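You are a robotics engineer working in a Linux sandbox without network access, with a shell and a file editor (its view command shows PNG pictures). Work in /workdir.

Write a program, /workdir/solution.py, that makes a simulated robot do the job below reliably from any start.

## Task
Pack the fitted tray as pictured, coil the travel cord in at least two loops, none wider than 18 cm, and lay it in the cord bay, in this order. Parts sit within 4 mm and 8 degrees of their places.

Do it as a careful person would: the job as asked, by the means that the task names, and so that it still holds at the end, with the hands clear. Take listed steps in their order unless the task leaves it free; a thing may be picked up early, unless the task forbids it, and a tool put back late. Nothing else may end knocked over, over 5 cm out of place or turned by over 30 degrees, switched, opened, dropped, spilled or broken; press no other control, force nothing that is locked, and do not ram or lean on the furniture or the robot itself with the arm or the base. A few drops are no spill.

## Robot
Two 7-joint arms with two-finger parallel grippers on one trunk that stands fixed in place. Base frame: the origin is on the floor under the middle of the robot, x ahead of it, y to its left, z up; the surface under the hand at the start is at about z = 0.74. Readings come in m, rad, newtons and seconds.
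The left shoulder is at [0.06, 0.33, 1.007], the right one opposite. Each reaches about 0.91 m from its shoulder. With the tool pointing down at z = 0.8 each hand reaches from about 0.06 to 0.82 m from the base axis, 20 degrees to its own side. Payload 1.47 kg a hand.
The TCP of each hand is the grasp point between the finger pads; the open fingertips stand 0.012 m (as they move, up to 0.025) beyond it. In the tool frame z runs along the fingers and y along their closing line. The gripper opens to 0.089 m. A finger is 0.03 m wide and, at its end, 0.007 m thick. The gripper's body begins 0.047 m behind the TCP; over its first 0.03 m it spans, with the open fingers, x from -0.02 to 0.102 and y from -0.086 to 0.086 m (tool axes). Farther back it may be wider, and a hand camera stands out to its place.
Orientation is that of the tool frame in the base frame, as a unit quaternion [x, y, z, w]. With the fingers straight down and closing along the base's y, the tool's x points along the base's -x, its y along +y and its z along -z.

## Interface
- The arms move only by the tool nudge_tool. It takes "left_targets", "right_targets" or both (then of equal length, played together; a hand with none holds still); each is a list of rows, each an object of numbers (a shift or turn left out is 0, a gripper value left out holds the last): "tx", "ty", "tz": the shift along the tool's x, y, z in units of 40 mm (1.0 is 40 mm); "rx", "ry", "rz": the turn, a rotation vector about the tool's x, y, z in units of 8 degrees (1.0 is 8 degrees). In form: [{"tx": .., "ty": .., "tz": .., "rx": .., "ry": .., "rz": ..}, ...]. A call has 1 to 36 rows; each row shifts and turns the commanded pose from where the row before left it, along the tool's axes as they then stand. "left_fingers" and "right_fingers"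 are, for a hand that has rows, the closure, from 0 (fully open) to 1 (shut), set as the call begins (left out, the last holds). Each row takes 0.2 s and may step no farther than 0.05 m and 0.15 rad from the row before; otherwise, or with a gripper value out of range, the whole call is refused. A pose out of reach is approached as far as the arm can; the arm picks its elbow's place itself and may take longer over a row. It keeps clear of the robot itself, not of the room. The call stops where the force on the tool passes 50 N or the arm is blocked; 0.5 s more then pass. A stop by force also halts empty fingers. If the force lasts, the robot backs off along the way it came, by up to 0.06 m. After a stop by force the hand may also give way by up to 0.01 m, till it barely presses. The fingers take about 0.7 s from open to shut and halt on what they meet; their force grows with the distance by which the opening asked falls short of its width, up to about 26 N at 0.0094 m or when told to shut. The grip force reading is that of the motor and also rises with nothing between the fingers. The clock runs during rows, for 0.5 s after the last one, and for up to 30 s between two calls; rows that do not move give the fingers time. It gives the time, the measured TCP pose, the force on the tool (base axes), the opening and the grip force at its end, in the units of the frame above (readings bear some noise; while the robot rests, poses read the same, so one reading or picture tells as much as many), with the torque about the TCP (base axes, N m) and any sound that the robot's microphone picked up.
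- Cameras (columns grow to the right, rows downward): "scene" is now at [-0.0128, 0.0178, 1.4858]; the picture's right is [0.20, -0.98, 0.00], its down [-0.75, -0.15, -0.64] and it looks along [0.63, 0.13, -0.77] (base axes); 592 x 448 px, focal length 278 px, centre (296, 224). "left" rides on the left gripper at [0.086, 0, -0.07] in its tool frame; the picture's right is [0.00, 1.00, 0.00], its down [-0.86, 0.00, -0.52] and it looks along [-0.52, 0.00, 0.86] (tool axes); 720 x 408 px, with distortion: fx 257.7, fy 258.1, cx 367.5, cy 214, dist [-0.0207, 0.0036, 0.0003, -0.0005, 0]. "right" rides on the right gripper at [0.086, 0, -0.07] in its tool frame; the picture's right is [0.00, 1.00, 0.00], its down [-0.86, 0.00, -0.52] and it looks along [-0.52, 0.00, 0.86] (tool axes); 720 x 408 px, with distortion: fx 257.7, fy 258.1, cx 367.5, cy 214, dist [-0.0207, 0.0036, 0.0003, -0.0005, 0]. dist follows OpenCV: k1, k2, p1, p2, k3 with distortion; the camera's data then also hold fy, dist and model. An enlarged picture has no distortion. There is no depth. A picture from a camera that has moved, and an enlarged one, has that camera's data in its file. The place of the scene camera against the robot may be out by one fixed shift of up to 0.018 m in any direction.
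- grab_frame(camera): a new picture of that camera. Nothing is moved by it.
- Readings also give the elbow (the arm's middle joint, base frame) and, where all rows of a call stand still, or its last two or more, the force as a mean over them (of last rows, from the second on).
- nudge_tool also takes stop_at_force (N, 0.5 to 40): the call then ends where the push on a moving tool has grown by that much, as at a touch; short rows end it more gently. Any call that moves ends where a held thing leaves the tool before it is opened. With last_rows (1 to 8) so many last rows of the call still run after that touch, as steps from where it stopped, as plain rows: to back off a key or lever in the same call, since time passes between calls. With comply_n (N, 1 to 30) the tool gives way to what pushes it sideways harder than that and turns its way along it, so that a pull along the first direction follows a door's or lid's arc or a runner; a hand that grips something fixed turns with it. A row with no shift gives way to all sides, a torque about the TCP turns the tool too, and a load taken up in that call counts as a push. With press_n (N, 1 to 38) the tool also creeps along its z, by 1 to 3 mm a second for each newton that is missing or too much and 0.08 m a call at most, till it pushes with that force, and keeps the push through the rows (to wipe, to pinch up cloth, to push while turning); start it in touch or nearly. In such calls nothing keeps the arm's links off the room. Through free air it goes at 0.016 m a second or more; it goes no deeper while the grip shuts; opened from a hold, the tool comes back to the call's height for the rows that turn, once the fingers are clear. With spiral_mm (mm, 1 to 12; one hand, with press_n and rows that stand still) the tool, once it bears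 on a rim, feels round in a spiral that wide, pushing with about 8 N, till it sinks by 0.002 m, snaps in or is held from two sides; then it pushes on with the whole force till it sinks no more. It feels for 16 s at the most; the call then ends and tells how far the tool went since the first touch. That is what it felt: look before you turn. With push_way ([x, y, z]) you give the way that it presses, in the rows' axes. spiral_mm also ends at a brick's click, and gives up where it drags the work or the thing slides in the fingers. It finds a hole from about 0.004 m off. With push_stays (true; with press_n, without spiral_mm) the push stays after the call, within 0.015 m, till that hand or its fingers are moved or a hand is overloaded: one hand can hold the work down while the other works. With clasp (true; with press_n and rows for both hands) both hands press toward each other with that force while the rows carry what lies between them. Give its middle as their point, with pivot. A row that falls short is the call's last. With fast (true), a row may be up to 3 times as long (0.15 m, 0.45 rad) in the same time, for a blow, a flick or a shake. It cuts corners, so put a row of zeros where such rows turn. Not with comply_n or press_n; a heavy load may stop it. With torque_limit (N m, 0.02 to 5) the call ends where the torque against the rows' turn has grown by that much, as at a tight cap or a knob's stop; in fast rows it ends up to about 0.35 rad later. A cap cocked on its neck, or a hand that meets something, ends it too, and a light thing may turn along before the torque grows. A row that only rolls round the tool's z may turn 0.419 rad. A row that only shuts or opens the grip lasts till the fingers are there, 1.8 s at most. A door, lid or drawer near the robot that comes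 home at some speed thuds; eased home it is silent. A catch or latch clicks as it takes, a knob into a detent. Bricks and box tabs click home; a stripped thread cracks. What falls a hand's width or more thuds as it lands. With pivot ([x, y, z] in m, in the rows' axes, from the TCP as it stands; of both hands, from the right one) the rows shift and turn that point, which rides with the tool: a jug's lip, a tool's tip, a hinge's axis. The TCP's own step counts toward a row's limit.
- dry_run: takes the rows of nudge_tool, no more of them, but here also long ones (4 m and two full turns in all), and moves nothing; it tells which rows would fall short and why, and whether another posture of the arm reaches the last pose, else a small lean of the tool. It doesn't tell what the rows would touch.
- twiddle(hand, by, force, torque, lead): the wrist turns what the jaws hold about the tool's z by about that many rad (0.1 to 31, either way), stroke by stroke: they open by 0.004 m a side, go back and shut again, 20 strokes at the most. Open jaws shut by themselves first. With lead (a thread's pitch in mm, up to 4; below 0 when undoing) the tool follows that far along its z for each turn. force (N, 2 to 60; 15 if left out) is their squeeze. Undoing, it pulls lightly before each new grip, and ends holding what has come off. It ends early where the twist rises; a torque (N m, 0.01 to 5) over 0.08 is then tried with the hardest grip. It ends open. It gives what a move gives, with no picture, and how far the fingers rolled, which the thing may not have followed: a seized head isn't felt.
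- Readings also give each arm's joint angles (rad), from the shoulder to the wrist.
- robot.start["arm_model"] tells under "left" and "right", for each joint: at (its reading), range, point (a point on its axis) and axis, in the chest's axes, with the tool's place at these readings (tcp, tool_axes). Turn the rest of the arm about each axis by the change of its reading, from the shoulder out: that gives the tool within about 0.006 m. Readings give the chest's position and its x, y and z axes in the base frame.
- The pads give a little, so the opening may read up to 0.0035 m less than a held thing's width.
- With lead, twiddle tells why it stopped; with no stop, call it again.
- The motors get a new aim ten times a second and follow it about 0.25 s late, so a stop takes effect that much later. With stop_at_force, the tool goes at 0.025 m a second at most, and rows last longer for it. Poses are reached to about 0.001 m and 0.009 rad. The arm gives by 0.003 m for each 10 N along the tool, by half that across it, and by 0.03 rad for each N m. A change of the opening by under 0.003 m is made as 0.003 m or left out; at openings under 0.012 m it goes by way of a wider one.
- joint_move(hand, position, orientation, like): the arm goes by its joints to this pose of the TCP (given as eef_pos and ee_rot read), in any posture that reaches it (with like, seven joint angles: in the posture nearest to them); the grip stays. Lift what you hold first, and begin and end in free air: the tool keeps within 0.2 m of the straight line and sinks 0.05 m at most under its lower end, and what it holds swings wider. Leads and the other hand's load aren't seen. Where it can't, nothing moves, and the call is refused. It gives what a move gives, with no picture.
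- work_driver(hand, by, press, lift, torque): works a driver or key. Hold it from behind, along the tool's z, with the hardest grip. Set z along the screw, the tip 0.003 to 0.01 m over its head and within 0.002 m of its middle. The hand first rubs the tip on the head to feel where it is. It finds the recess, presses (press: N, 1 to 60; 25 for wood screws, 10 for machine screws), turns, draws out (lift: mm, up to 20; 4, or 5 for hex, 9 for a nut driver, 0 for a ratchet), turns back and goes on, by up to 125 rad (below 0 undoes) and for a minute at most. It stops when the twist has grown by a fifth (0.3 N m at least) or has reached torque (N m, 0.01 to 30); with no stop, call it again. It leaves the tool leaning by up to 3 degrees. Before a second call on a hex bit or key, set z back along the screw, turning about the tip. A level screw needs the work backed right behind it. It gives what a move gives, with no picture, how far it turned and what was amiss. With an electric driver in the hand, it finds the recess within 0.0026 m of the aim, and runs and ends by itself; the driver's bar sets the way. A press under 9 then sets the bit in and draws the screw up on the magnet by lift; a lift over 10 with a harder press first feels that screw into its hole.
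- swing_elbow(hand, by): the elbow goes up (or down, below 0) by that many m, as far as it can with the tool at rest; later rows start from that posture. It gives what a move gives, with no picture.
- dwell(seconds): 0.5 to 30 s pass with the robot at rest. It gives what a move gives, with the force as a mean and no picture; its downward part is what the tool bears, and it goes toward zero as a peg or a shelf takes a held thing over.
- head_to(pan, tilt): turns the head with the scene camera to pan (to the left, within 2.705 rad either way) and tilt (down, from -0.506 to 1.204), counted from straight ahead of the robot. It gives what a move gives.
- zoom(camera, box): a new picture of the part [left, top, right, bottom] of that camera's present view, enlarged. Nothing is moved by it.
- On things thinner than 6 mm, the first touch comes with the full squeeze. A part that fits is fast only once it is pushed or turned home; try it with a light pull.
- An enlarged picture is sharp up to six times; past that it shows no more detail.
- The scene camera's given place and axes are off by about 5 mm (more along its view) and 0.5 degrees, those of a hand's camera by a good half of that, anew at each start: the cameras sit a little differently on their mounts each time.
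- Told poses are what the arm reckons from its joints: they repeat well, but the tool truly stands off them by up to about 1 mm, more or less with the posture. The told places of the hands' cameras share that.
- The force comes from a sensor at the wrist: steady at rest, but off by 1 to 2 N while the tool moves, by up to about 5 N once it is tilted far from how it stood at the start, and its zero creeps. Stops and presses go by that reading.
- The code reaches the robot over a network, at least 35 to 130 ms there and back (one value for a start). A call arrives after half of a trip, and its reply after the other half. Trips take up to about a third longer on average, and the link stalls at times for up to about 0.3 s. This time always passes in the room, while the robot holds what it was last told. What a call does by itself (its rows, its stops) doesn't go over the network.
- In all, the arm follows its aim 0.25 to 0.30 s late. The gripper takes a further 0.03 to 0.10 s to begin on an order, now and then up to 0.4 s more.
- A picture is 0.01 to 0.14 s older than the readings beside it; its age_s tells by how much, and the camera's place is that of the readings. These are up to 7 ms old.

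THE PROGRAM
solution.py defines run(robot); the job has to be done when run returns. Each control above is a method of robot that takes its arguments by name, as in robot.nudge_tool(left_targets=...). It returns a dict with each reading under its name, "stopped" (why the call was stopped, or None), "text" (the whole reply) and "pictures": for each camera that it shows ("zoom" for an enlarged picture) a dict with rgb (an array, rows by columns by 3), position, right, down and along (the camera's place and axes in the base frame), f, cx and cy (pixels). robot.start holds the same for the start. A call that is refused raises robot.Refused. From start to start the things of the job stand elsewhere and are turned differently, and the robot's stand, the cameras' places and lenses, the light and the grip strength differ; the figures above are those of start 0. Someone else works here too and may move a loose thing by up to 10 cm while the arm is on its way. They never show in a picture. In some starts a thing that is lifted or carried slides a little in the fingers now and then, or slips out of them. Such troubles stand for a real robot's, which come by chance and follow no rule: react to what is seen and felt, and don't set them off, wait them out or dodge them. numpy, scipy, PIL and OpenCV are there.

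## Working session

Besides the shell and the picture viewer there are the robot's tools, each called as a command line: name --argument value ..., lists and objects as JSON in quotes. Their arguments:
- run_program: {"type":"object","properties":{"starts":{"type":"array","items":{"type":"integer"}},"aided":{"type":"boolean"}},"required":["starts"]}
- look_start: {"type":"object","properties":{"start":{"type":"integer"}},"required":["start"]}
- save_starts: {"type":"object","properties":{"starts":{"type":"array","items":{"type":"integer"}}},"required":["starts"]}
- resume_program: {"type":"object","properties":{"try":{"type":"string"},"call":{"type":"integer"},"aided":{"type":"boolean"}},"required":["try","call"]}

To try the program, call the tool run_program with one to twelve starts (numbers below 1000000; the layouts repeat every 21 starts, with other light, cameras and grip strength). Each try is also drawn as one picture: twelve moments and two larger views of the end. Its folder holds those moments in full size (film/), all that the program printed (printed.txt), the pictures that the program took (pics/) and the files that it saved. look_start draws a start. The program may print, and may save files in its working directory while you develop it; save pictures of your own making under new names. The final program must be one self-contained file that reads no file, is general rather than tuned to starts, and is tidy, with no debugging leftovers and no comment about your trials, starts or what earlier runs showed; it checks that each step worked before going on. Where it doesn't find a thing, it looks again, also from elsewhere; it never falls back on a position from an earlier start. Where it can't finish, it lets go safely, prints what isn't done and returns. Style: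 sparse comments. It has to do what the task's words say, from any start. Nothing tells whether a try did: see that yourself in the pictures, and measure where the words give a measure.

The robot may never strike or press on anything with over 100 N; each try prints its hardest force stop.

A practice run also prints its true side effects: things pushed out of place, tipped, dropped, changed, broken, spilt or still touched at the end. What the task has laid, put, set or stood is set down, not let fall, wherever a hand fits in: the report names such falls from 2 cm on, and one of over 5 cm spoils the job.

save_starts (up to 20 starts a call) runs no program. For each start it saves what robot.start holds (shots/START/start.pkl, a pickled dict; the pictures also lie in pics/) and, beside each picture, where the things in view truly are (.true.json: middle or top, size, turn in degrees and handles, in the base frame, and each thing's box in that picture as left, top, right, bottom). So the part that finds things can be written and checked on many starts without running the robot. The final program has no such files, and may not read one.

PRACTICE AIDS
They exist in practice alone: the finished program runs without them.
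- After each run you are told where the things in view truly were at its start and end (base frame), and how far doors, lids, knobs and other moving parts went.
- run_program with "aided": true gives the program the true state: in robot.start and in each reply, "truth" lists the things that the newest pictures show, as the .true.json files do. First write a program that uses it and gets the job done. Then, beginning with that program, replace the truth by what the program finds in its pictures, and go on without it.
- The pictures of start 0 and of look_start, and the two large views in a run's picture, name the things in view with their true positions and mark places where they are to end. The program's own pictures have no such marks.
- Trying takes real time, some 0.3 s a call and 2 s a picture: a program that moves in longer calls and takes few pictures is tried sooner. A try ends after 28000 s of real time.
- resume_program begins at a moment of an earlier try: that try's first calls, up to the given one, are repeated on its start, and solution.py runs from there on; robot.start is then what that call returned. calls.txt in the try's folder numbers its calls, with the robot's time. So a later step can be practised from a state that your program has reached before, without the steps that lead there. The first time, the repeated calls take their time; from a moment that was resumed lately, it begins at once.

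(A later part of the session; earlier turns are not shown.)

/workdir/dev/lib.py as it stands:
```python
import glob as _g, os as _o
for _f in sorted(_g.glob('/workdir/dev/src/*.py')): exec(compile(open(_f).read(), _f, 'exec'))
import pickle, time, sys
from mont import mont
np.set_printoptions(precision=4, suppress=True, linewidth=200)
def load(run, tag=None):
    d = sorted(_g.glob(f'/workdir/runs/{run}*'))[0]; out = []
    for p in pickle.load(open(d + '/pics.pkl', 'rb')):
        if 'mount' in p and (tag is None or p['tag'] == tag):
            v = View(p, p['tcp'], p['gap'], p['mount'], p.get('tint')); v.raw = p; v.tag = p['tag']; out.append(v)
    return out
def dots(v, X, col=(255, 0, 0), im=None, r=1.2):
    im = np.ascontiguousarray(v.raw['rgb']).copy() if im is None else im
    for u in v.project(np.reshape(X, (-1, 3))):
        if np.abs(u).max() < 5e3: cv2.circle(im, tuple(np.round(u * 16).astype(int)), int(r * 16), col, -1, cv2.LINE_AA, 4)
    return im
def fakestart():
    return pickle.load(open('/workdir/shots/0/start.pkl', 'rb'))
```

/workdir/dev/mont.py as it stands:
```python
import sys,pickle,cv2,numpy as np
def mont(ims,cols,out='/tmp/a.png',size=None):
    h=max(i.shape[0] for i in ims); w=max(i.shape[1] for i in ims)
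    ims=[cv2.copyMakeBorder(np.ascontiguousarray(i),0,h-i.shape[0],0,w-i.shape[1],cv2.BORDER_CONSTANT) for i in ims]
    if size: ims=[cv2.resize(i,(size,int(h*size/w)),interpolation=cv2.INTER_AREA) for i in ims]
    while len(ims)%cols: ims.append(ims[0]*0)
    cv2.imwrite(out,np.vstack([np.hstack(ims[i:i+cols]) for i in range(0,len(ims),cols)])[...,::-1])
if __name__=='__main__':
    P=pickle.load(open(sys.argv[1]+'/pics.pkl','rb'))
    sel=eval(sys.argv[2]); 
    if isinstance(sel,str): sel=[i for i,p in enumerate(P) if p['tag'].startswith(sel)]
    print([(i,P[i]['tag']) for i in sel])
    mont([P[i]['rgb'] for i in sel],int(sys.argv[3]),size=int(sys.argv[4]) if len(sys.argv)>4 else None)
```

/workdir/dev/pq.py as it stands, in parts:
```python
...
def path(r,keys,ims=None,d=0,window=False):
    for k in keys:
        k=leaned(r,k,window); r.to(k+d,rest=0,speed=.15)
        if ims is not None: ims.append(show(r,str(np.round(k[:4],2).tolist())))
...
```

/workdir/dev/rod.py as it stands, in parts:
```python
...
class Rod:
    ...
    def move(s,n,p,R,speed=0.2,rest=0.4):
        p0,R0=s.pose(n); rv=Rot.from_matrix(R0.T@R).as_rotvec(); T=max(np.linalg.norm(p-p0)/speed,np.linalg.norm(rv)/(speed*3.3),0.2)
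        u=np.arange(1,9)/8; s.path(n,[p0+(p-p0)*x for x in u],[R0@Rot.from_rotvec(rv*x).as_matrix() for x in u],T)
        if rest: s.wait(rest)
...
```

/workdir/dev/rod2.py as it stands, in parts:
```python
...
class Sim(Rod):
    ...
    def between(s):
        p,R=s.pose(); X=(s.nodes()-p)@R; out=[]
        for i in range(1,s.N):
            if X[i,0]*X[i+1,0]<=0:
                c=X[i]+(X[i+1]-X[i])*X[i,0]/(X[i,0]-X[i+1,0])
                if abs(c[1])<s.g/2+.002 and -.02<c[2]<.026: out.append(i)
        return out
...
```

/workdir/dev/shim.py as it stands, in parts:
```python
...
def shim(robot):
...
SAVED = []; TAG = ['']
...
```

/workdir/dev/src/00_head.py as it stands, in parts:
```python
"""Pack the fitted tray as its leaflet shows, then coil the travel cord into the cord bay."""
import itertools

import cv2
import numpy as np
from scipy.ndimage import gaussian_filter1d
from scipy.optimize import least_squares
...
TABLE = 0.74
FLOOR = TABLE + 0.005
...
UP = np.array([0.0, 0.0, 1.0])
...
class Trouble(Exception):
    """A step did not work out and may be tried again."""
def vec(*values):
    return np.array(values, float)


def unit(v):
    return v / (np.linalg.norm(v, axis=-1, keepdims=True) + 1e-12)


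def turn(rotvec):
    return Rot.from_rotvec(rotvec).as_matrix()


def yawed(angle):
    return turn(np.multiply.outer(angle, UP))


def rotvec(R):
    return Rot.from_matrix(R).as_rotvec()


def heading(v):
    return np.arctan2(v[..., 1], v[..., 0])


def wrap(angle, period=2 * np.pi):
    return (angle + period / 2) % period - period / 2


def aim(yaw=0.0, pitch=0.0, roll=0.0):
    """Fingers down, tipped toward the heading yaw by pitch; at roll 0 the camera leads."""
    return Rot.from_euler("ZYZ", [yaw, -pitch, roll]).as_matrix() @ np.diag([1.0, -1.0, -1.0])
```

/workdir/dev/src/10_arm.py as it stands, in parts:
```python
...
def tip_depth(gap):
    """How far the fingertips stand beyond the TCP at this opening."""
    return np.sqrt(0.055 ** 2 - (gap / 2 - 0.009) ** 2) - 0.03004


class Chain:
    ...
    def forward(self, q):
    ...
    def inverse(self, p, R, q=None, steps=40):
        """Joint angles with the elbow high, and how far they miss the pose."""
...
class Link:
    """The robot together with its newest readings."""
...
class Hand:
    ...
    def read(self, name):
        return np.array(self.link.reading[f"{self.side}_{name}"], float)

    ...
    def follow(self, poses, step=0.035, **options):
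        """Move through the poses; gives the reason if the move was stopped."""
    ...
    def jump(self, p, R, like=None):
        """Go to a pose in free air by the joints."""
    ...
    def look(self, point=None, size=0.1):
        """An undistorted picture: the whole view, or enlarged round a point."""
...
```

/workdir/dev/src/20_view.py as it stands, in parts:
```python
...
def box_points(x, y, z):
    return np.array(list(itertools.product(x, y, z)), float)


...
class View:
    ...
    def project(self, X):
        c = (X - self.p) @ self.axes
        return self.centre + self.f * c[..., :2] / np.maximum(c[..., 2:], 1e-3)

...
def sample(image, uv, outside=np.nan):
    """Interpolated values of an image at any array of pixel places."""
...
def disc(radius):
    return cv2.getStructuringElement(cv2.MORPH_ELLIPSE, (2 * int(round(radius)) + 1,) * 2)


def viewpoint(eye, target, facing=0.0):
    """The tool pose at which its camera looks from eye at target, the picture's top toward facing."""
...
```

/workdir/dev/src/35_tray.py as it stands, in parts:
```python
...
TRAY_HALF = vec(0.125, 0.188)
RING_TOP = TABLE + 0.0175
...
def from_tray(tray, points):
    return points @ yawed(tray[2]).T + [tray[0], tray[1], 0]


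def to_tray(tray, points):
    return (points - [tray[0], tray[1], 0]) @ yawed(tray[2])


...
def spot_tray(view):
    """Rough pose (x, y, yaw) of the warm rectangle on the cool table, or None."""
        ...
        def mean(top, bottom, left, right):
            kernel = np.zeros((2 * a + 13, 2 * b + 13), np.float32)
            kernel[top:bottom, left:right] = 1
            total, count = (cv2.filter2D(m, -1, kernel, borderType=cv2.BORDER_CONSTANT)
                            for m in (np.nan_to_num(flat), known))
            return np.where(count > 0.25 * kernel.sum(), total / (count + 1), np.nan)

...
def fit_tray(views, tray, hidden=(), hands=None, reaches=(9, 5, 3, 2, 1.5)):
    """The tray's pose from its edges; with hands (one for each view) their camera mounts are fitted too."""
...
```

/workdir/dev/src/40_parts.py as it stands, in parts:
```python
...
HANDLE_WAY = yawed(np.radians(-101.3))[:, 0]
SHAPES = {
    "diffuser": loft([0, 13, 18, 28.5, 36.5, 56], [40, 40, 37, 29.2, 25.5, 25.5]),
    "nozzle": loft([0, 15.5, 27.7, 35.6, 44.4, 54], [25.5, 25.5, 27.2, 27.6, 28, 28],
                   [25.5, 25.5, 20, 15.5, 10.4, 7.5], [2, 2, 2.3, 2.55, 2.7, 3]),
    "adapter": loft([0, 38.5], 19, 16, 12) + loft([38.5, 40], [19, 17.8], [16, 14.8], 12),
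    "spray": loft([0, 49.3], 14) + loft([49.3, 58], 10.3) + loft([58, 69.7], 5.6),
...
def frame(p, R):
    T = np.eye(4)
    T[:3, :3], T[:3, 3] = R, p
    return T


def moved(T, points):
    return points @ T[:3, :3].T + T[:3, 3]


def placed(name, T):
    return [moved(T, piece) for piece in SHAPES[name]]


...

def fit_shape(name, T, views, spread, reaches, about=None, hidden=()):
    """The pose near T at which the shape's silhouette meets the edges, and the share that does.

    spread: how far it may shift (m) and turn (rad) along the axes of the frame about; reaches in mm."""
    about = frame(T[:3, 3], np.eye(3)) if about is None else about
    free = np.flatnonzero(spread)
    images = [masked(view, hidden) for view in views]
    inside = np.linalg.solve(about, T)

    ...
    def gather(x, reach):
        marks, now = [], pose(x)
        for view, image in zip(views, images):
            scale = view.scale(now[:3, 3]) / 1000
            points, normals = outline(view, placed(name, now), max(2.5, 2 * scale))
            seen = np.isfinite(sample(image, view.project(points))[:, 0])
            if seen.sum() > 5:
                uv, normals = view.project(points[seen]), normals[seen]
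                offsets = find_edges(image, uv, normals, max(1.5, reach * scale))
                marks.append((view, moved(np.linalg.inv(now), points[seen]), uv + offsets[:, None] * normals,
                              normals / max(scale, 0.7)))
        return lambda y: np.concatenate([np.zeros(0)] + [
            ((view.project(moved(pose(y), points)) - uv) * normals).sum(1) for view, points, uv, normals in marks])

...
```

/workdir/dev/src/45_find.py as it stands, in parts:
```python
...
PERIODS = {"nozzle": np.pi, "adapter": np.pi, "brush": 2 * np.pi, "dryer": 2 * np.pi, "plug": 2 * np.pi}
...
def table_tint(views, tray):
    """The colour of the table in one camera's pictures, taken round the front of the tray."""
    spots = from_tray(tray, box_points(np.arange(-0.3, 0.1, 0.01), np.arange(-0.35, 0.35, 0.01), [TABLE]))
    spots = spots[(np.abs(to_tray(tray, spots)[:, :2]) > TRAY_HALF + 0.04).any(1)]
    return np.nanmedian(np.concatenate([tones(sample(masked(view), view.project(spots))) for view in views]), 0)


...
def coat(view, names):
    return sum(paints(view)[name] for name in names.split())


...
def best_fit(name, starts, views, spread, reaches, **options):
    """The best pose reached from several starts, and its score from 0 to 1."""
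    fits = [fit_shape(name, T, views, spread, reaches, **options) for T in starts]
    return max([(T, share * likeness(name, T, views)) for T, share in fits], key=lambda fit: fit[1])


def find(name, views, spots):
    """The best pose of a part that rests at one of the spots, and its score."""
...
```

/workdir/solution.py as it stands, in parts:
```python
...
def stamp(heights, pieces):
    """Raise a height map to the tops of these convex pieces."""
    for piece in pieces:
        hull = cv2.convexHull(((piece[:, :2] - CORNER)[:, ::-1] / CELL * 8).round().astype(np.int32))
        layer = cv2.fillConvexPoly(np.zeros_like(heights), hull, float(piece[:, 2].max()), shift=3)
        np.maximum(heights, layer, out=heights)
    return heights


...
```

View /tmp/a.png

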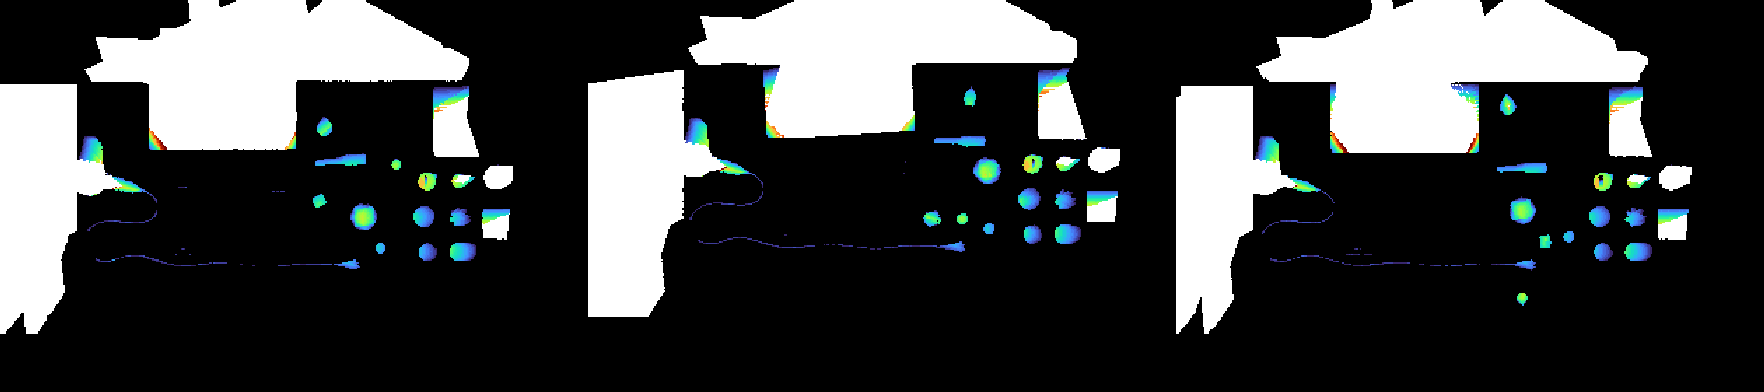

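```bash
cd /workdir; cat > dev/src/50_room.py <<'E'
# ---------------------------------------------------------------- what stands in the way

CELL = 0.004
CORNER = vec(-0.3, -0.9)
CELLS = np.mgrid[0:400, 0:420, 0:1][..., 0].transpose(1, 2, 0) * CELL + [*CORNER, TABLE]
TALL = 2.0
TRAY_BLOCKS = [  # x from, x to, y from, y to and height in mm, in the tray's frame
    (-125, 125, -188, 188, 5), (-125, -121, -188, 188, 29), (121, 125, -188, 188, 29), (-125, 125, -188, -184, 29),
    (-125, 125, 184, 188, 29), (43, 47, -188, -8, 29), (-55, 47, -12, -8, 29), (-35, 55, 3, 93, 18),
    (62, 118, 9, 180, 18), (71, 99, -37, -17, 24), (63, 106, -177, -105, 24), (21, 38, 109, 171, 43),
    (-33, -17, 98, 180, 43), (-118, -112, 125, 155, 43), (-98, -53, 30, 54, 43)]


def stamp(heights, pieces):
    """Raise a height map to the tops of these convex pieces."""
    for piece in pieces:
        hull = cv2.convexHull(((piece[:, :2] - CORNER)[:, ::-1] / CELL * 8).round().astype(np.int32))
        layer = cv2.fillConvexPoly(np.zeros_like(heights), hull, float(piece[:, 2].max()), shift=3)
        np.maximum(heights, layer, out=heights)
    return heights


def hand_points(gap):
    """Points on the fingers, and on the rest of the hand, in tool axes."""
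    tip, half, across = tip_depth(gap), gap / 2, np.linspace(-0.014, 0.014, 5)
    fingers = np.r_[box_points(across, (half, half + 0.007), (tip, tip - 0.008, tip - 0.016)),
                    box_points(across, (half, half + 0.007, half + 0.014), np.arange(tip - 0.024, -0.035, -0.008))]
    body = np.concatenate([
        box_points((-0.018, 0, 0.018), np.linspace(0, 0.6 * half + 0.055, 5), (-0.047, -0.07)),
        box_points((0.04, 0.06, 0.08, 0.1), (0.01, 0.028), (-0.047, -0.07, -0.09)),
        (0.042 * yawed(np.linspace(0, np.pi, 7))[:, None, :, 0] - np.outer(np.arange(0.08, 0.2, 0.022), UP)).reshape(-1, 3)])
    return [np.r_[points, points * [1, -1, 1]] for points in (fingers, body)]


class Relief:
    """A height map that tells how far things stay above it."""

    def __init__(self, heights):
        self.maps = {0: heights}

    def at(self, points, radius=0):
        if radius not in self.maps:
            self.maps[radius] = cv2.dilate(self.maps[0], disc(radius / CELL))
        i = np.clip(((points[..., :2] - CORNER) / CELL).round().astype(int), 0, np.array(CELLS.shape[:2]) - 1)
        return self.maps[radius][i[..., 0], i[..., 1]]

    def above(self, p, R, points, radius):
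        points = p[..., None, :] + points @ np.swapaxes(R, -1, -2)
        return (points[..., 2] - self.at(points, radius)).min(-1)

    def hand(self, p, R, gap, radius):
        fingers, body = hand_points(gap)
        return np.minimum(self.above(p, R, fingers, radius), self.above(p, R, body, radius + 0.008) - 0.004)

    def arm(self, joints):
        elbow, wrist = joints[:, 3:4], np.concatenate([joints[:, 5:], (joints[:, 3:4] + joints[:, 5:6]) / 2], 1)
        return np.min([(points[..., 2] - self.at(points, r)).min(1) - r for points, r in ((elbow, 0.09), (wrist, 0.06))], 0)


class Room:
    """The tray, the parts, and a height map of everything else."""

    def __init__(self):
        self.tray, self.parts = None, {}
        self.seen = np.full(CELLS.shape[:2], TABLE, np.float32)
        self.walls = np.zeros(CELLS.shape[:2], bool)

    def carve(self, views, where):
        """Keep standing only what hides the bare table in all of these views."""
        bare = [cv2.GaussianBlur(coat(view, "table"), (0, 0), 0.7) for view in views]
        cells = np.argwhere(where & (CELLS[..., 0] > self.tray[0] - 0.36) & ~self.walls & ~self.on_tray(CELLS, 0.006))
        for z in np.r_[np.arange(TABLE, 0.83, 0.005), np.arange(0.83, 1.0, 0.015), TALL]:
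            points = CELLS[tuple(cells.T)] + (min(z, 1.0) - TABLE) * UP
            values = np.array([sample(image, view.project(points)) for view, image in zip(views, bare)])
            free = (values > 0.7).any(0)
            known = free | (np.isfinite(values).sum(0) >= 2) | (z > TABLE)
            self.seen[tuple(cells[known].T)] = z
            cells = cells[known & ~free]
            if not len(cells):
                break

    def on_tray(self, points, margin=0.0):
        return (np.abs(to_tray(self.tray, points)[..., :2]) < TRAY_HALF + margin).all(-1)

    def find_walls(self):
        x, y, _ = np.moveaxis(CELLS - [*self.tray[:2], 0], -1, 0)
        tall = self.seen == TALL
        left = (tall[np.abs(x[:, 0] - 0.1) < 0.15].mean(0) > 0.85) & (y[0] > 0.3)
        back = (tall[:, np.abs(y[0] + 0.35) < 0.12].mean(1) > 0.85) & (x[:, 0] > 0.2)
        self.walls = (left.cumsum() > 0) | (back.cumsum() > 0)[:, None]

    def forget(self, name):
        """Take a known part out of the height map; its own shape stands for it."""
        if name in self.parts:
            footprint = stamp(np.zeros_like(self.seen), placed(name, self.parts[name]))
            self.seen[cv2.dilate(footprint, disc(8 if name == "dryer" else 3)) > 0] = TABLE

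    def relief(self, without=None):
        heights = self.seen.copy()
        if self.tray is None:
            return Relief(heights)
        tall, run = heights == TALL, np.zeros_like(heights)
        for i in range(1, len(run)):
            run[i] = (run[i - 1] + CELL) * (heights[i] > TABLE + 0.05)
        behind = np.abs(CELLS[..., 1] - self.tray[1]) < 0.25
        leaning = TABLE + np.maximum(0.015 + 1.2 * run, 0.1 * ~behind)  # leaflets lean back
        heights[tall] = leaning[tall]
        heights[self.walls] = TALL
        stamp(heights, [from_tray(self.tray, box_points(b[:2], b[2:4], b[4:]) / 1000) + TABLE * UP for b in TRAY_BLOCKS])
        for name, T in self.parts.items():
            if name != without:
                stamp(heights, placed(name, T))
        return Relief(heights)


E
cat > dev/src/55_move.py <<'E'
# ---------------------------------------------------------------- moving about

SAFE = 0.04


def outward(hand, p):
    return unit((p - hand.chain.shoulder) * [1, 1, 0])


class Bench:
    """Both arms in the room."""

    def __init__(self, robot):
        self.link, self.room = Link(robot), Room()
        self.hands = self.left, self.right = Hand(self.link, "left"), Hand(self.link, "right")

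    def aloft(self, hand, relief, p, R, extra, q=None):
        """A pose well clear of everything that is reached from this one in a straight line."""
        gap, up = hand.gap, max(0, SAFE + extra - relief.hand(p, R, hand.gap, 0.024))
        spots = np.array([p + min(up, 0.3) * UP - pull * outward(hand, p) for pull in (0, 0.02, 0.04, 0.07, 0.1, 0.15, 0.2)])
        angles, miss = hand.chain.inverse(spots, np.tile(R, (len(spots), 1, 1)), q)
        for spot, q in zip(spots[miss < 0.001], angles[miss < 0.001]):
            line = relief.hand(np.linspace(p, spot, 12), R, gap, 0.004)
            if line.min() >= min(line[0], 0.01) - 0.001 and relief.hand(spot, R, gap, 0.024) > SAFE - 0.005:
                return spot, q
        return None

    def travel(self, hand, p, R):
        """Take the empty hand to a pose, over everything in between."""
        if np.linalg.norm(hand.p - p) < 0.004 and np.linalg.norm(rotvec(hand.R.T @ R)) < 0.03:
            return
        relief, now = self.room.relief(), hand.read("joint angles")
        for extra in (0, 0.03, 0.07, 0.12, 0.2):
            start, goal = self.aloft(hand, relief, hand.p, hand.R, extra, now), self.aloft(hand, relief, p, R, extra)
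            if start is None or goal is None:
                continue
            tcp, tool, joints, _ = hand.chain.forward(np.linspace(start[1], goal[1], 20))
            if relief.hand(tcp, tool, hand.gap, 0.016).min() > SAFE - 0.015 and relief.arm(joints).min() > 0:
                if np.linalg.norm(start[0] - hand.p) > 0.002:
                    hand.move(start[0])
                hand.jump(goal[0], R, goal[1])
                if np.linalg.norm(goal[0] - p) > 0.002 and hand.move(p, R):
                    raise Trouble(f"the {hand.side} hand was held up on its way")
                return
        raise Trouble(f"there is no clear way for the {hand.side} hand")

    def park(self, hand):
        side = 0.28 if hand is self.left else -0.45
        self.travel(hand, vec(0.33, side, 1.08), aim())

    def go(self, hand, p, R):
        """Travel with the other arm out of the way."""
        self.park(self.left if hand is self.right else self.right)
        try:
            self.travel(hand, p, R)
        except Trouble as why:
            log("via park:", why)  #D
            self.park(hand)
            self.travel(hand, p, R)

    def glance(self, hand, eye, target, facing, size=None):
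        """A picture of the target from about there, or None if the hand cannot get there."""
        relief = self.room.relief()
        tries = [viewpoint(eye - pull * outward(hand, eye), target, np.radians(facing + more))
                 for pull in (0, 0.03, 0.06, 0.1, 0.15, 0.2) for more in (0, 30, -30)]
        p, R = map(np.array, zip(*tries))
        q, miss = hand.chain.inverse(p, R)
        fine = (miss < 0.001) & (relief.hand(p, R, hand.gap, 0.024) > SAFE) & (relief.arm(hand.chain.forward(q)[2]) > 0)
        for i in np.flatnonzero(fine)[:2]:
            try:
                self.go(hand, p[i], R[i])
                return hand.look() if size is None else hand.look(target, size)
            except Trouble as why:
                log("glance:", why)  #D
        return None

    def tour(self, hand, centre, stops, size=None):
        """Pictures from several stops: (eye, target) from the centre, and the heading faced."""
        centre = vec(centre[0], centre[1], TABLE)
        views = [self.glance(hand, centre + eye, centre + [*target, 0], facing, size) for eye, target, facing in stops]
        views = [view for view in views if view is not None]
        if not views:
            raise Trouble(f"the {hand.side} hand cannot get a view")
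        return views


E
cat > dev/src/57_look.py <<'E'
# ---------------------------------------------------------------- surveying the table

ORDER = ["diffuser", "nozzle", "adapter", "spray", "cap", "brush", "dryer"]
LEFT_TRAY = [((-0.06, 0.05, 0.27), (-0.02, 0.02), -100), ((-0.06, -0.06, 0.27), (-0.02, -0.02), 70)]
LEFT_SIDE = [((-0.05, 0.2, 0.3), (0.05, 0.35), 30), ((0.1, 0.25, 0.3), (0.08, 0.35), 20)]
RIGHT_TRAY = [((-0.06, -0.05, 0.27), (-0.02, -0.02), 100), ((-0.1, -0.02, 0.3), (-0.05, -0.02), 0),
              ((-0.08, -0.12, 0.3), (-0.03, -0.1), -70)]
RIGHT_SIDE = [((-0.06, -0.25, 0.35), (-0.02, -0.33), -70), ((-0.18, -0.37, 0.33), (-0.16, -0.37), 0),
              ((0.14, -0.34, 0.33), (0.16, -0.34), 0), ((-0.02, -0.55, 0.35), (0.0, -0.42), 90)]
FRONT = [((-0.22, -0.1, 0.33), (-0.22, -0.05), 80), ((-0.25, 0.06, 0.33), (-0.22, 0.1), 80)]
ROUND = [((-0.08, 0.07, 0.24), (0, 0), -20), ((-0.08, -0.09, 0.24), (0, 0), 25)]
FOUND = 0.44


class Surveyor(Bench):
    """Knows where things are."""

    def survey(self):
        room = self.room
        self.park(self.right)
        for eye in ((0.55, 0.09, 1.17), (0.52, -0.02, 1.2), (0.45, 0.2, 1.2), (0.6, 0.12, 1.12)):
            first = self.glance(self.left, vec(*eye), vec(eye[0] + 0.03, eye[1], TABLE), 0)
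            tray = spot_tray(first) if first else None
            if tray is not None:
                break
        else:
            raise Trouble("the tray is nowhere to be seen")
        tray, _ = fit_tray([first], tray)
        left = [first] + self.tour(self.left, tray, LEFT_TRAY)
        beside = self.tour(self.left, tray, LEFT_SIDE)
        right = self.tour(self.right, tray, RIGHT_TRAY)
        loose = self.tour(self.right, tray, RIGHT_SIDE)
        views = left + beside + right + loose
        hands = [self.left] * len(left + beside) + [self.right] * len(right + loose)
        room.tray, share = fit_tray(views, tray, hands=hands)
        log("tray", room.tray, round(share, 2))  #D
        for hand in self.hands:
            own = [view for view, owner in zip(views, hands) if owner is hand]
            hand.tint = table_tint(own, room.tray)
            for view in own:
                view.tint = hand.tint
        room.carve(views, ~room.walls)
        room.find_walls()
        for name in ORDER:
            self.search(name, beside if name == "dryer" else loose)
            room.forget(name)

    def spots(self, views):
        """Where something might rest within these views."""
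        spots = box_points(np.arange(0.25, 1.05, 0.005), np.arange(-0.7, 0.6, 0.005), [TABLE])
        inside = [np.abs(view.project(spots) / view.rgb.shape[1::-1] - 0.5).max(1) < 0.48 for view in views]
        spots = spots[(np.sum(inside, 0) >= min(2, len(views))) & (Relief(self.room.walls * TALL).at(spots) == 0)]
        spots[self.room.on_tray(spots), 2] = FLOOR
        return spots

    def search(self, name, views):
        """Look for a part anywhere in these views."""
        spots = self.spots(views)
        for other, T in self.room.parts.items():
            if other != name:
                spots = spots[np.linalg.norm(spots[:, :2] - T[:2, 3], axis=1) > 0.02]
        T, score = find(name, views, spots) if len(spots) else (None, 0)
        log("search", name, None if T is None else T[:3, 3], round(score, 2))  #D
        self.room.parts.pop(name, None)
        if score > FOUND:
            self.room.parts[name] = T
        return score > FOUND

    def others(self, name):
        return [piece for other, T in self.room.parts.items() if other != name for piece in placed(other, T)]

    def confirm(self, name, views, enough=0.35):
        """Fit a part anew near where it was last seen."""
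        if name not in self.room.parts:
            return False
        T = self.room.parts[name]
        spread = vec(0.004, 0.004, 0, 0, 0, 0.1 * (name in PERIODS))
        above = RING_TOP if np.linalg.norm((T - self.place(name))[:2, 3]) < 0.01 else 0
        starts = [frame(shift, np.eye(3)) @ T for shift in np.r_[[vec(0, 0, 0)], box_points((-0.003, 0.003), (-0.003, 0.003), [0])]]
        fit, score = best_fit(name, starts, views, spread, (4, 2.5, 1.5, 1.5), above=above)
        log("confirm", name, (fit - T)[:3, 3] * 1000, round(np.degrees(rotvec(fit[:3, :3] @ T[:3, :3].T)[2]), 1), round(score, 2))  #D
        if score > enough:
            self.room.parts[name] = fit
        return score > enough

    def place(self, name):
        """The pose in which a part belongs."""
        x, y, z, yaw = PLACES[name]
        T = frame(from_tray(self.room.tray, vec(x, y, TABLE + z)), yawed(self.room.tray[2] + np.radians(yaw)))
        if name == "cap" and "spray" in self.room.parts:
            T[:2, 3] = self.room.parts["spray"][:2, 3]
        return T

    def refit_tray(self, views, hidden):
        tray, share = fit_tray(views, self.room.tray, hidden, reaches=(3.9, 3, 2, 1.5))
        log("refit tray", (tray - self.room.tray) * 1000, round(share, 2))  #D
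        if share > 0.55:
            self.room.tray = tray

    def beside_tray(self, points):
        return to_tray(self.room.tray, points)[..., 1] < -TRAY_HALF[1]

    def review_loose(self):
        """Look again at everything to the right of the tray."""
        room = self.room
        views = self.tour(self.right, room.tray, RIGHT_SIDE)
        room.carve(views, self.beside_tray(CELLS))
        for name in [name for name, T in room.parts.items() if self.beside_tray(T[:3, 3])]:
            if self.confirm(name, views, FOUND) or self.search(name, views):
                room.forget(name)

    def locate(self, name):
        """The present pose of a part, from new pictures."""
        room = self.room
        if name in room.parts and self.beside_tray(room.parts[name][:3, 3]):
            self.review_loose()
        elif name in room.parts:
            middle = moved(room.parts[name], np.concatenate(SHAPES[name]).mean(0))
            on_tray = room.on_tray(middle)
            hand = self.left if middle[1] > room.tray[1] else self.right
            views = self.tour(hand, middle, ROUND, 0.25) if on_tray or middle[1] < room.tray[1] + 0.2 else self.tour(hand, room.tray, LEFT_SIDE)
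            if on_tray:
                self.refit_tray(views, self.others(None))
            if not self.confirm(name, views):
                self.search(name, views)
        for hand, stops in ((self.right, RIGHT_TRAY), (self.right, RIGHT_SIDE), (self.left, LEFT_SIDE), (self.right, FRONT)):
            if name not in room.parts and self.search(name, self.tour(hand, room.tray, stops)):
                room.forget(name)
        if name not in room.parts:
            raise Trouble(f"the {name} is nowhere to be seen")
        return room.parts[name]


E
cat > dev/src/58_pack.py <<'E'
# ---------------------------------------------------------------- packing

PLACES = {  # x, y, height and yaw in the tray's frame
    "diffuser": (0.010, 0.048, 0.005, 0), "nozzle": (0.090, 0.150, 0.005, 90), "adapter": (0.090, 0.085, 0.005, 90),
    "spray": (0.090, 0.028, 0.005, 0), "cap": (0.090, 0.028, 0.0543, 0), "brush": (0.085, -0.0965, 0.005, -90),
    "dryer": (-0.111, 0.140, 0.041, 0)}
BAY = vec(-0.039, -0.098, FLOOR)
BAY_HALF = vec(0.080, 0.084)
HOVER = 0.06
ANY = range(0, 360, 15)
HOLDS = {  # headings of the hand on the upright part, the width gripped, and how low the fingers go
    "diffuser": [(ANY, 0.051, 0.037)],
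    "nozzle": [((90, 270), 0.056, 0.028), ((-45, -30, -15, 0, 15, 30, 45, 135, 150, 165, 180, 195, 210, 225), 0.051, 0.004)],
    "adapter": [((0, 180), 0.032, 0.018), ((90, 270), 0.038, 0.018)],
    "spray": [(ANY, 0.028, 0.022)],
    "cap": [(ANY, 0.028, 0.004)],
}
Plan = collections.namedtuple("Plan", "cost hand grip width goal twist")


def grips(name):
    """Tool poses in the part's own frame, the widths gripped and what each costs."""
    def grip(pad, R, width, depth, cost):
        return frame(pad - R[:, 2] * (tip_depth(width) - depth), R), width, cost

    if name == "dryer":
        pad = vec(0.054, 0, 0) + 0.058 * HANDLE_WAY
        ways = [grip(pad, aim(heading(HANDLE_WAY)), 0.0357, tip_depth(0.0357) - 0.008, 0)]
    elif name == "brush":
        ways = [grip(vec(-0.015, 0, 0.0155), aim(yaw, pitch) @ turn([roll, 0, 0]), 0.016, 0.009 - 0.008 * abs(roll),
                     2 * abs(roll) + abs(pitch))
                for yaw in (0, np.pi) for pitch in np.radians([-12, 0, 12]) for roll in np.radians(range(-32, 33, 4))]
    else:
        ways = [grip(UP * (low + 0.009 * np.cos(pitch) + 0.015 * abs(np.sin(pitch))), aim(np.radians(yaw), pitch),
                     width, 0.009, 2 * pitch ** 2)
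                for yaws, width, low in HOLDS[name] for yaw in yaws for pitch in np.radians([-15, -8, *range(0, 55, 6)])]
    return [np.array(column) for column in zip(*ways)]


def effort(hand, relief, poses, gaps):
    """The cost of working at these tool poses (infinite if out of reach or too tight), and the turn of the wrist."""
    cost, wound = np.full(len(poses), np.inf), np.zeros(len(poses))
    for gap in np.unique(gaps):
        i = np.flatnonzero((gaps == gap) & (poses[:, 2, 2] < -0.3))
        i = i[relief.hand(poses[i, :3, 3], poses[i, :3, :3], gap, 0.004) > 0.002]
        if not len(i):
            continue
        p, R = poses[i, :3, 3], poses[i, :3, :3]
        tight = sum(relief.hand(p - 0.015 * R[:, :, 2], R, gap, r) < 0.002 for r in (0.008, 0.016, 0.028))
        q, miss = hand.chain.inverse(p + 0.015 * outward(hand, p), R)
        miss += hand.chain.inverse(p + 0.015 * outward(hand, p) + HOVER * UP, R, q, 16)[1]
        fine = (miss < 0.001) & (np.abs(q[:, 6]) < 2.75) & (relief.arm(hand.chain.forward(q)[2]) > 0)
        cost[i] = np.where(fine, 0.3 * tight + 0.02 * q[:, 6] ** 2 + 0.3 * q[:, 4] ** 2, np.inf)
        wound[i] = np.sign(hand.chain.axes[0, 2]) * (q[:, 0] + q[:, 2] - q[:, 6])
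    return cost, wound


class Packer(Surveyor):
    """Picks the parts up and sets them down."""

    def plans(self, name, T, goal, twists, hands=None):
        """Ways to take a part from T to the goal, turned there by one of the twists; the best first."""
        relief, (G, widths, costs) = self.room.relief(name), grips(name)
        found = []
        for hand in hands or self.hands:
            take, before = effort(hand, relief, T @ G, widths + 0.016)
            best = np.argsort(take + costs)[:min(np.isfinite(take).sum(), 60)]
            for twist in twists if len(best) else ():
                end = goal @ frame(0, yawed(twist))
                leave, after = effort(hand, relief, end @ G[best], widths[best] + 0.008)
                spin = rotvec(end[:3, :3] @ T[:3, :3].T)[2]
                spin = after - before[best] + wrap(spin - after + before[best])
                total = take[best] + costs[best] + leave + 0.1 * spin ** 2
                found += [Plan(c, hand, G[i], widths[i], end, s) for c, i, s in zip(total, best, spin) if np.isfinite(c)]
        return sorted(found, key=lambda plan: plan.cost)

    def route(self, name, plan, start, end):
        """Tool poses that carry the part as low as may be between two tool poses, or None."""
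        relief, hand = self.room.relief(name), plan.hand
        load = moved(np.linalg.inv(plan.grip), np.concatenate(SHAPES[name])[::2])
        a, b, u = start[:3, 3], end[:3, 3], np.linspace(0, 1, 25)
        spin = plan.twist + wrap(rotvec(end[:3, :3] @ start[:3, :3].T)[2] - plan.twist)
        R = yawed(spin * u) @ turn(np.outer(u, rotvec(yawed(-spin) @ end[:3, :3] @ start[:3, :3].T))) @ start[:3, :3]
        ways = []
        for bow, at in itertools.product((0, 0.04, -0.04, 0.08, -0.08, 0.13, -0.13), (0.3, 0.5, 0.7)):
            p = np.linspace(a, b, len(u)) + np.outer(np.interp(u, (0, at, 1), (0, bow, 0)), unit(np.cross(UP, b - a)))
            need = 0.012 - np.minimum(relief.above(p, R, load, 0.012), relief.hand(p, R, plan.width, 0.012))
            lift = maximum_filter1d(need.clip(0.015), 7)
            ways.append((lift.mean() + lift.max() + 0.1 * abs(bow), p + np.outer(lift, UP)))
        for height, p in sorted(ways, key=lambda way: way[0])[:8]:
            q, miss = hand.chain.inverse(p + 0.005 * outward(hand, p), R)
            if height < 0.4 and miss.max() < 0.001 and relief.arm(hand.chain.forward(q)[2]).min() > 0:
                return list(zip(p, R))
        return None

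    def workable(self, name, T, plans):
        return next((plan for plan in plans[:12] if self.route(name, plan, T @ plan.grip, plan.goal @ plan.grip)), None)

    def plan(self, name, T):
        """How to bring a part to its place, or else to the cord bay for a better grip."""
        place = self.place(name)
        twists = np.arange(0, 2 * np.pi, PERIODS.get(name, np.pi / 12))
        plan = self.workable(name, T, self.plans(name, T, place, twists))
        if plan:
            return plan
        options = []
        for yaw in np.arange(0, PERIODS.get(name, 0.1), np.pi / 6):
            stop = frame(from_tray(self.room.tray, BAY), yawed(yaw))
            onward = self.plans(name, stop, place, twists)
            if onward:
                options += [plan._replace(cost=plan.cost + onward[0].cost) for plan in self.plans(name, T, stop, twists)]
        plan = self.workable(name, T, sorted(options, key=lambda plan: plan.cost))
        if not plan:
            raise Trouble(f"the {name} cannot be reached")
        return plan

    def seated(self, name):
        T, place = self.room.parts[name], self.place(name)
        middle = np.concatenate(SHAPES[name]).mean(0)
        off = moved(T, middle) - moved(place, middle)
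        twist = wrap(rotvec(T[:3, :3] @ place[:3, :3].T)[2], PERIODS[name]) if name in PERIODS else 0
        log("seated?", name, off * 1000, round(np.degrees(twist), 1))  #D
        return np.linalg.norm(off) < 0.0033 and abs(twist) < np.radians(5.5)

    def pick(self, name, plan):
        """Close the hand on the part; gives the part's pose in the tool's axes."""
        hand, parts = plan.hand, self.room.parts
        tool, before = parts[name] @ plan.grip, parts[name]
        self.go(hand, tool[:3, 3] + HOVER * UP, tool[:3, :3])
        hand.fingers(plan.width + 0.016)
        middle = moved(parts[name], np.concatenate(SHAPES[name]).mean(0))
        if not self.confirm(name, [hand.look(middle, 0.2)]) or np.abs(parts[name] - before)[:3, 3].max() > 0.006:
            raise Trouble(f"the {name} has been moved")
        tool = parts[name] @ plan.grip
        p, R = tool[:3, 3], tool[:3, :3]
        near = p - 0.015 * R[:, 2]
        hand.move(vec(*near[:2], hand.p[2]), R)
        if hand.follow([(near, R), (p, R)], stop_at_force=6):
            hand.move(hand.p + HOVER * UP)
            raise Trouble(f"the fingers met something beside the {name}")
        hand.fingers(0)
        log("gripped", name, hand.side, round(hand.gap, 4), plan.width, (hand.p - p) * 1000, hand.read("gripper_force"))  #D
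        if not -0.006 < hand.gap - plan.width < 0.004:
            self.release(hand, plan.width + 0.016)
            raise Trouble(f"the grip on the {name} is wrong")
        held = np.linalg.solve(frame(hand.p, hand.R), parts[name])
        held[1, 3] = np.linalg.inv(plan.grip)[1, 3]
        return held

    def release(self, hand, gap):
        hand.fingers(gap)
        back = hand.p - 0.015 * hand.R[:, 2]
        hand.follow([(back, hand.R), (back + (HOVER - 0.015) * UP, hand.R)])

    def in_hand(self, name, hand, held):
        """The held part's pose in the tool's axes as the camera sees it, and the score."""
        tool = frame(hand.p, hand.R)
        view = hand.look(moved(tool @ held, np.concatenate(SHAPES[name]).mean(0)), 0.16)
        T, score = best_fit(name, [tool @ held], [view], vec(0.004, 0.001, 0.004, 0, 0.1, 0), (5, 3, 2, 1.5, 1.5), about=tool)
        return np.linalg.solve(tool, T), score, view

    def transfer(self, name, plan):
        hand = plan.hand
        held = self.pick(name, plan)
        first, score, _ = self.in_hand(name, hand, held)
        log("first", (first - held)[:3, 3] * 1000, np.degrees(rotvec(first[:3, :3] @ held[:3, :3].T)), round(score, 2))  #D
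        tool = plan.goal @ np.linalg.inv(held)
        route = self.route(name, plan, frame(hand.p, hand.R), tool)
        if route is None:
            self.release(hand, plan.width + 0.016)
            raise Trouble(f"there is no way for the {name}")
        del self.room.parts[name]
        stop = hand.follow(route[:1] + route[1::2] + route[-1:])
        log("carried", stop, "lift", round(max(p[2] for p, _ in route) - tool[2, 3], 3), round(hand.gap, 4), hand.read("wrist_force"))  #D
        second, score, view = self.in_hand(name, hand, first)
        log("second", (second - first)[:3, 3] * 1000, np.degrees(rotvec(second[:3, :3] @ first[:3, :3].T)), round(score, 2))  #D
        p, R = tool[:3, 3], tool[:3, :3]
        hand.move(p + 0.018 * UP, R, stop_at_force=5)
        stop = hand.move(p - 0.0015 * UP, R, step=0.002, stop_at_force=4)
        log("down", stop, (hand.p - p) * 1000, hand.read("wrist_force"))  #D
        self.room.parts[name] = plan.goal
        self.release(hand, plan.width + 0.008)

    def pack(self, name):
        for _ in range(8):
            try:
                T = self.locate(name)
                if self.seated(name):
                    return
                plan = self.plan(name, T)
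                log("plan", name, plan.hand.side, round(plan.cost, 2), "tilt", round(np.degrees(np.arccos(-(T @ plan.grip)[2, 2]))), "spin", round(np.degrees(plan.twist)), plan.goal[:3, 3])  #D
                self.transfer(name, plan)
            except Trouble as trouble:
                print(trouble)
        raise Trouble(f"the {name} is not in its place")


E
python3 - <<'E'
s=open('/workdir/dev/src/00_head.py').read()
s=s.replace("import itertools\n","import collections\nimport itertools\n").replace("import gaussian_filter1d","import gaussian_filter1d, maximum_filter1d")
open('/workdir/dev/src/00_head.py','w').write(s)
s=open('/workdir/dev/src/40_parts.py').read()
s=s.replace("about=None, hidden=()):","about=None, hidden=(), above=0):").replace("seen = np.isfinite(sample(image, view.project(points))[:, 0])","seen = np.isfinite(sample(image, view.project(points))[:, 0]) & (points[:, 2] > above)")
open('/workdir/dev/src/40_parts.py','w').write(s)
s=open('/workdir/dev/shim.py').read()
s+='''def log(*a): print(*[np.round(x, 4 if np.abs(x).max() < 1.0 else 1) if isinstance(x, np.ndarray) and x.size else x for x in a], f'#{len(SAVED)}', flush=True)
'''
open('/workdir/dev/shim.py','w').write(s)
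s=open('/workdir/dev/lib.py').read()
s+="def log(*a): pass\n"
open('/workdir/dev/lib.py','w').write(s)
E
cat > dev/t_plan.py <<'E'
from data import *
class Fake:
    start=fakestart()
for s in eval(sys.argv[1]):
    V,tray,P,sh=survey(s); b=Packer(Fake); r=b.room; r.tray=tray; r.carve(V,~r.walls); r.find_walls(); r.parts={n:P[n] for n in ORDER}
    for n in ORDER: r.forget(n)
    print(s,tray,'walls',CELLS[~r.walls][:,:2].max(0))
    for n in ORDER:
        o=n
        for k in range(3):
            t=time.time(); T=r.parts[n]
            try: p=b.plan(n,T)
            except Trouble as e: o+=f' !!!! {e}'; break
            rt=b.route(n,p,T@p.grip,p.goal@p.grip); r.parts[n]=p.goal
            o+=f' | {p.hand.side} c{p.cost:.1f} tilt {np.degrees(np.arccos(-(T@p.grip)[2,2])):.0f} spin {np.degrees(p.twist):.0f} w{p.width} lift {max(x[2] for x,_ in rt)-(T@p.grip)[2,3]:.3f} {time.time()-t:.1f}s'
            if b.seated(n): break
        r.parts[n]=b.place(n); print('  ',o,flush=True)
E
python3 dev/t_plan.py [0,3]; tail -1 /tmp/p2_58.log | cut -c1-400
```

```text
0 [0.6241 0.11   0.0007] walls [0.988 0.556]
   diffuser | right c0.1 tilt 12 spin 10 w0.051 lift 0.053 2.8s
   nozzle | right c1.6 tilt 30 spin -9 w0.056 lift 0.042 4.1s | left c1.0 tilt 0 spin -30 w0.056 lift 0.094 0.6s
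   adapter !!!! the adapter cannot be reached
   spray | right c1.0 tilt 24 spin 81 w0.028 lift 0.042 1.4s
   cap | left c0.8 tilt 18 spin 6 w0.028 lift 0.089 3.1s
   brush | right c1.1 tilt 12 spin -5 w0.016 lift 0.042 0.3s
   dryer !!!! the dryer cannot be reached
3 [ 0.6747  0.06   -0.0003] walls [1.036 0.504]
   diffuser | right c0.2 tilt 18 spin 10 w0.051 lift 0.042 1.8s
   nozzle | left c0.7 tilt 30 spin 25 w0.056 lift 0.046 0.6s
   adapter | right c4.8 tilt 54 spin 1 w0.032 lift 0.042 3.3s | left c3.0 tilt 48 spin 90 w0.038 lift 0.047 0.4s
   spray | left c1.1 tilt 30 spin 47 w0.028 lift 0.042 2.2s
   cap | left c2.0 tilt 48 spin 26 w0.028 lift 0.089 2.2s
   brush | right c1.5 tilt 16 spin 1 w0.016 lift 0.042 0.4s
   dryer !!!! the dryer cannot be reached
27 50.86 90.97 s 0.73 [0.467, -0.182, 0.906, -135.602, 0.394, -0.127, 0.934, 15.359, 0.604, -0.122, 0.854, 50.427, 0.649, -0.039, 0.883, 127.003, 0.487, 0.066, 0.871, 142.56, 0.552, 0.127, 0.851, 225.891, 0.533, 0.033, 0.774, 267.319, -1.007, -22.189, -2.771, -16.058, -14.236, 2.046, -0.856, 6.172]
```

```bash
cd /workdir; sed -i 's/"adapter": \[((0, 180), 0.032, 0.018), ((90, 270), 0.038, 0.018)\]/"adapter": [((0, 180), 0.032, 0.027), ((90, 270), 0.038, 0.027)]/' dev/src/58_pack.py
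cat > /tmp/d.py <<'E'
import sys; sys.path.insert(0,'dev')
from data import *
class Fake:
    start=fakestart()
for s in (0,3):
    V,tray,P,sh=survey(s); b=Packer(Fake); r=b.room; r.tray=tray; r.carve(V,~r.walls); r.find_walls(); r.parts={n:P[n] for n in ORDER}
    for n in ORDER: r.forget(n)
    for n in ORDER[:-1]: r.parts[n]=b.place(n)
    rel=r.relief('dryer'); G,w,c=grips('dryer')
    for T,g in ((P['dryer'],.052),(b.place('dryer'),.044)):
        t=T@G[0]; p,R=t[:3,3],t[:3,:3]; f,bd=hand_points(g); q,m=b.left.chain.inverse(p,R); J=b.left.chain.forward(q)[2]
        X=p+f@R.T; i=(X[:,2]-rel.at(X,.004)).argmin()
        print(p,rel.above(p,R,f,.004),to_tray(tray,X[i]),rel.above(p,R,bd,.012),m,q,rel.arm(J),J[0,3:])
E
python3 /tmp/d.py; grep -n "058" -B3 -A12 runs/007_start0/*.py | head -60; ls runs/007_start0
```

```text
[0.6932 0.4457 0.7703] -3.444827270515649e-05 [0.0949 0.3211 0.74  ] 0.04702002111925907 [0.] [[-0.0975  0.925  -0.0009  1.2253 -0.2808  1.1224 -1.7496]] [0.1143] [[0.3241 0.3561 1.1414]
 [0.6515 0.3886 1.0187]
 [0.6515 0.3886 1.0187]
 [0.7135 0.4099 0.9143]]
[0.5557 0.1931 0.789 ] 0.007598426923987156 [-0.0372  0.0912  0.7656] 0.03500000095367439 [0.] [[ 0.27    0.4075  0.      2.0607  0.0001  0.6733 -1.4979]] [0.0778] [[0.2181 0.2863 1.2552]
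 [0.4824 0.2134 1.0358]
 [0.4824 0.2134 1.0358]
 [0.5557 0.1931 0.9388]]
[0.7438 0.3956 0.7703] -3.444827270515649e-05 [0.0946 0.3212 0.74  ] 0.04702002111925907 [0.] [[-0.0136  1.2243 -0.0006  0.6782 -0.2465  1.3814 -1.7404]] [0.1143] [[0.3532 0.3342 1.0571]
 [0.7022 0.3392 1.0189]
 [0.7022 0.3392 1.0189]
 [0.7642 0.3599 0.9143]]
[0.6064 0.1431 0.789 ] 0.007598426923987156 [-0.0372  0.0912  0.7656] 0.03500000095367439 [0.] [[ 0.33    0.581   0.      1.7749  0.0001  0.7856 -1.4388]] [0.0778] [[0.2534 0.2638 1.2231]
 [0.5345 0.1678 1.0358]
 [0.5345 0.1678 1.0358]
 [0.6064 0.1431 0.9388]]
110-    b.jump('right', [0.3, -0.4, 1.0], aim(0, 0.2))
111-    o = tray + [0.028, 0.393, 0.782]; Rd = Rot.from_rotvec([.24, .14, -.022]).as_matrix()
112-    hd = np.array([-np.sin(0.197), -np.cos(0.197), 0])
113:    g = np.array([0.054, 0, 0.008]) + 0.058 * hd
114-    G = np.array([hd, np.cross([0, 0, -1], hd), [0, 0, -1]]).T
115-    R = Rd @ G; p = o + Rd @ g
116-    b.jump('left', p + [0, -0.02, 0.1], R); b.fingers('left', 0.3); force('left')
117-    b.move('left', p - 0.05 * R[:, 2], R); b.move('left', p, R, step=0.02); b.fingers('left', 1); b.snap('left', 'grip'); force('left')
118-    b.move('left', p + [0, -0.01, 0.1], R, step=0.02); force('left'); b.snap('left', 'lift')
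119-    place = tray + [-0.111, 0.14, 0.781] + g
120-    b.move('left', [0.5, 0.38, 0.88], G, step=0.03); force('left'); b.snap('left', 'level'); scene('a')
121-    b.move('left', [0.38, 0.3, 0.86], G, step=0.03); b.move('left', [0.38, 0.05, 0.86], G, step=0.03); scene('b')
122-    b.move('left', place + [0, -0.03, 0.07], G, step=0.03); b.move('left', place + [0, 0, 0.05], G, step=0.03); scene('c'); b.snap('left', 'above'); force('left')
123-    b.move('left', place - [0, 0, 0.003], G, stop_at_force=8); force('left'); b.snap('left', 'down')
124-    b.fingers('left', 0.47)
125-    b.move('left', place + [0, 0, 0.12], G); b.fingers('left', 0)
calls.txt
film
film.png
pics
pics.pkl
printed.txt
solution.py
```

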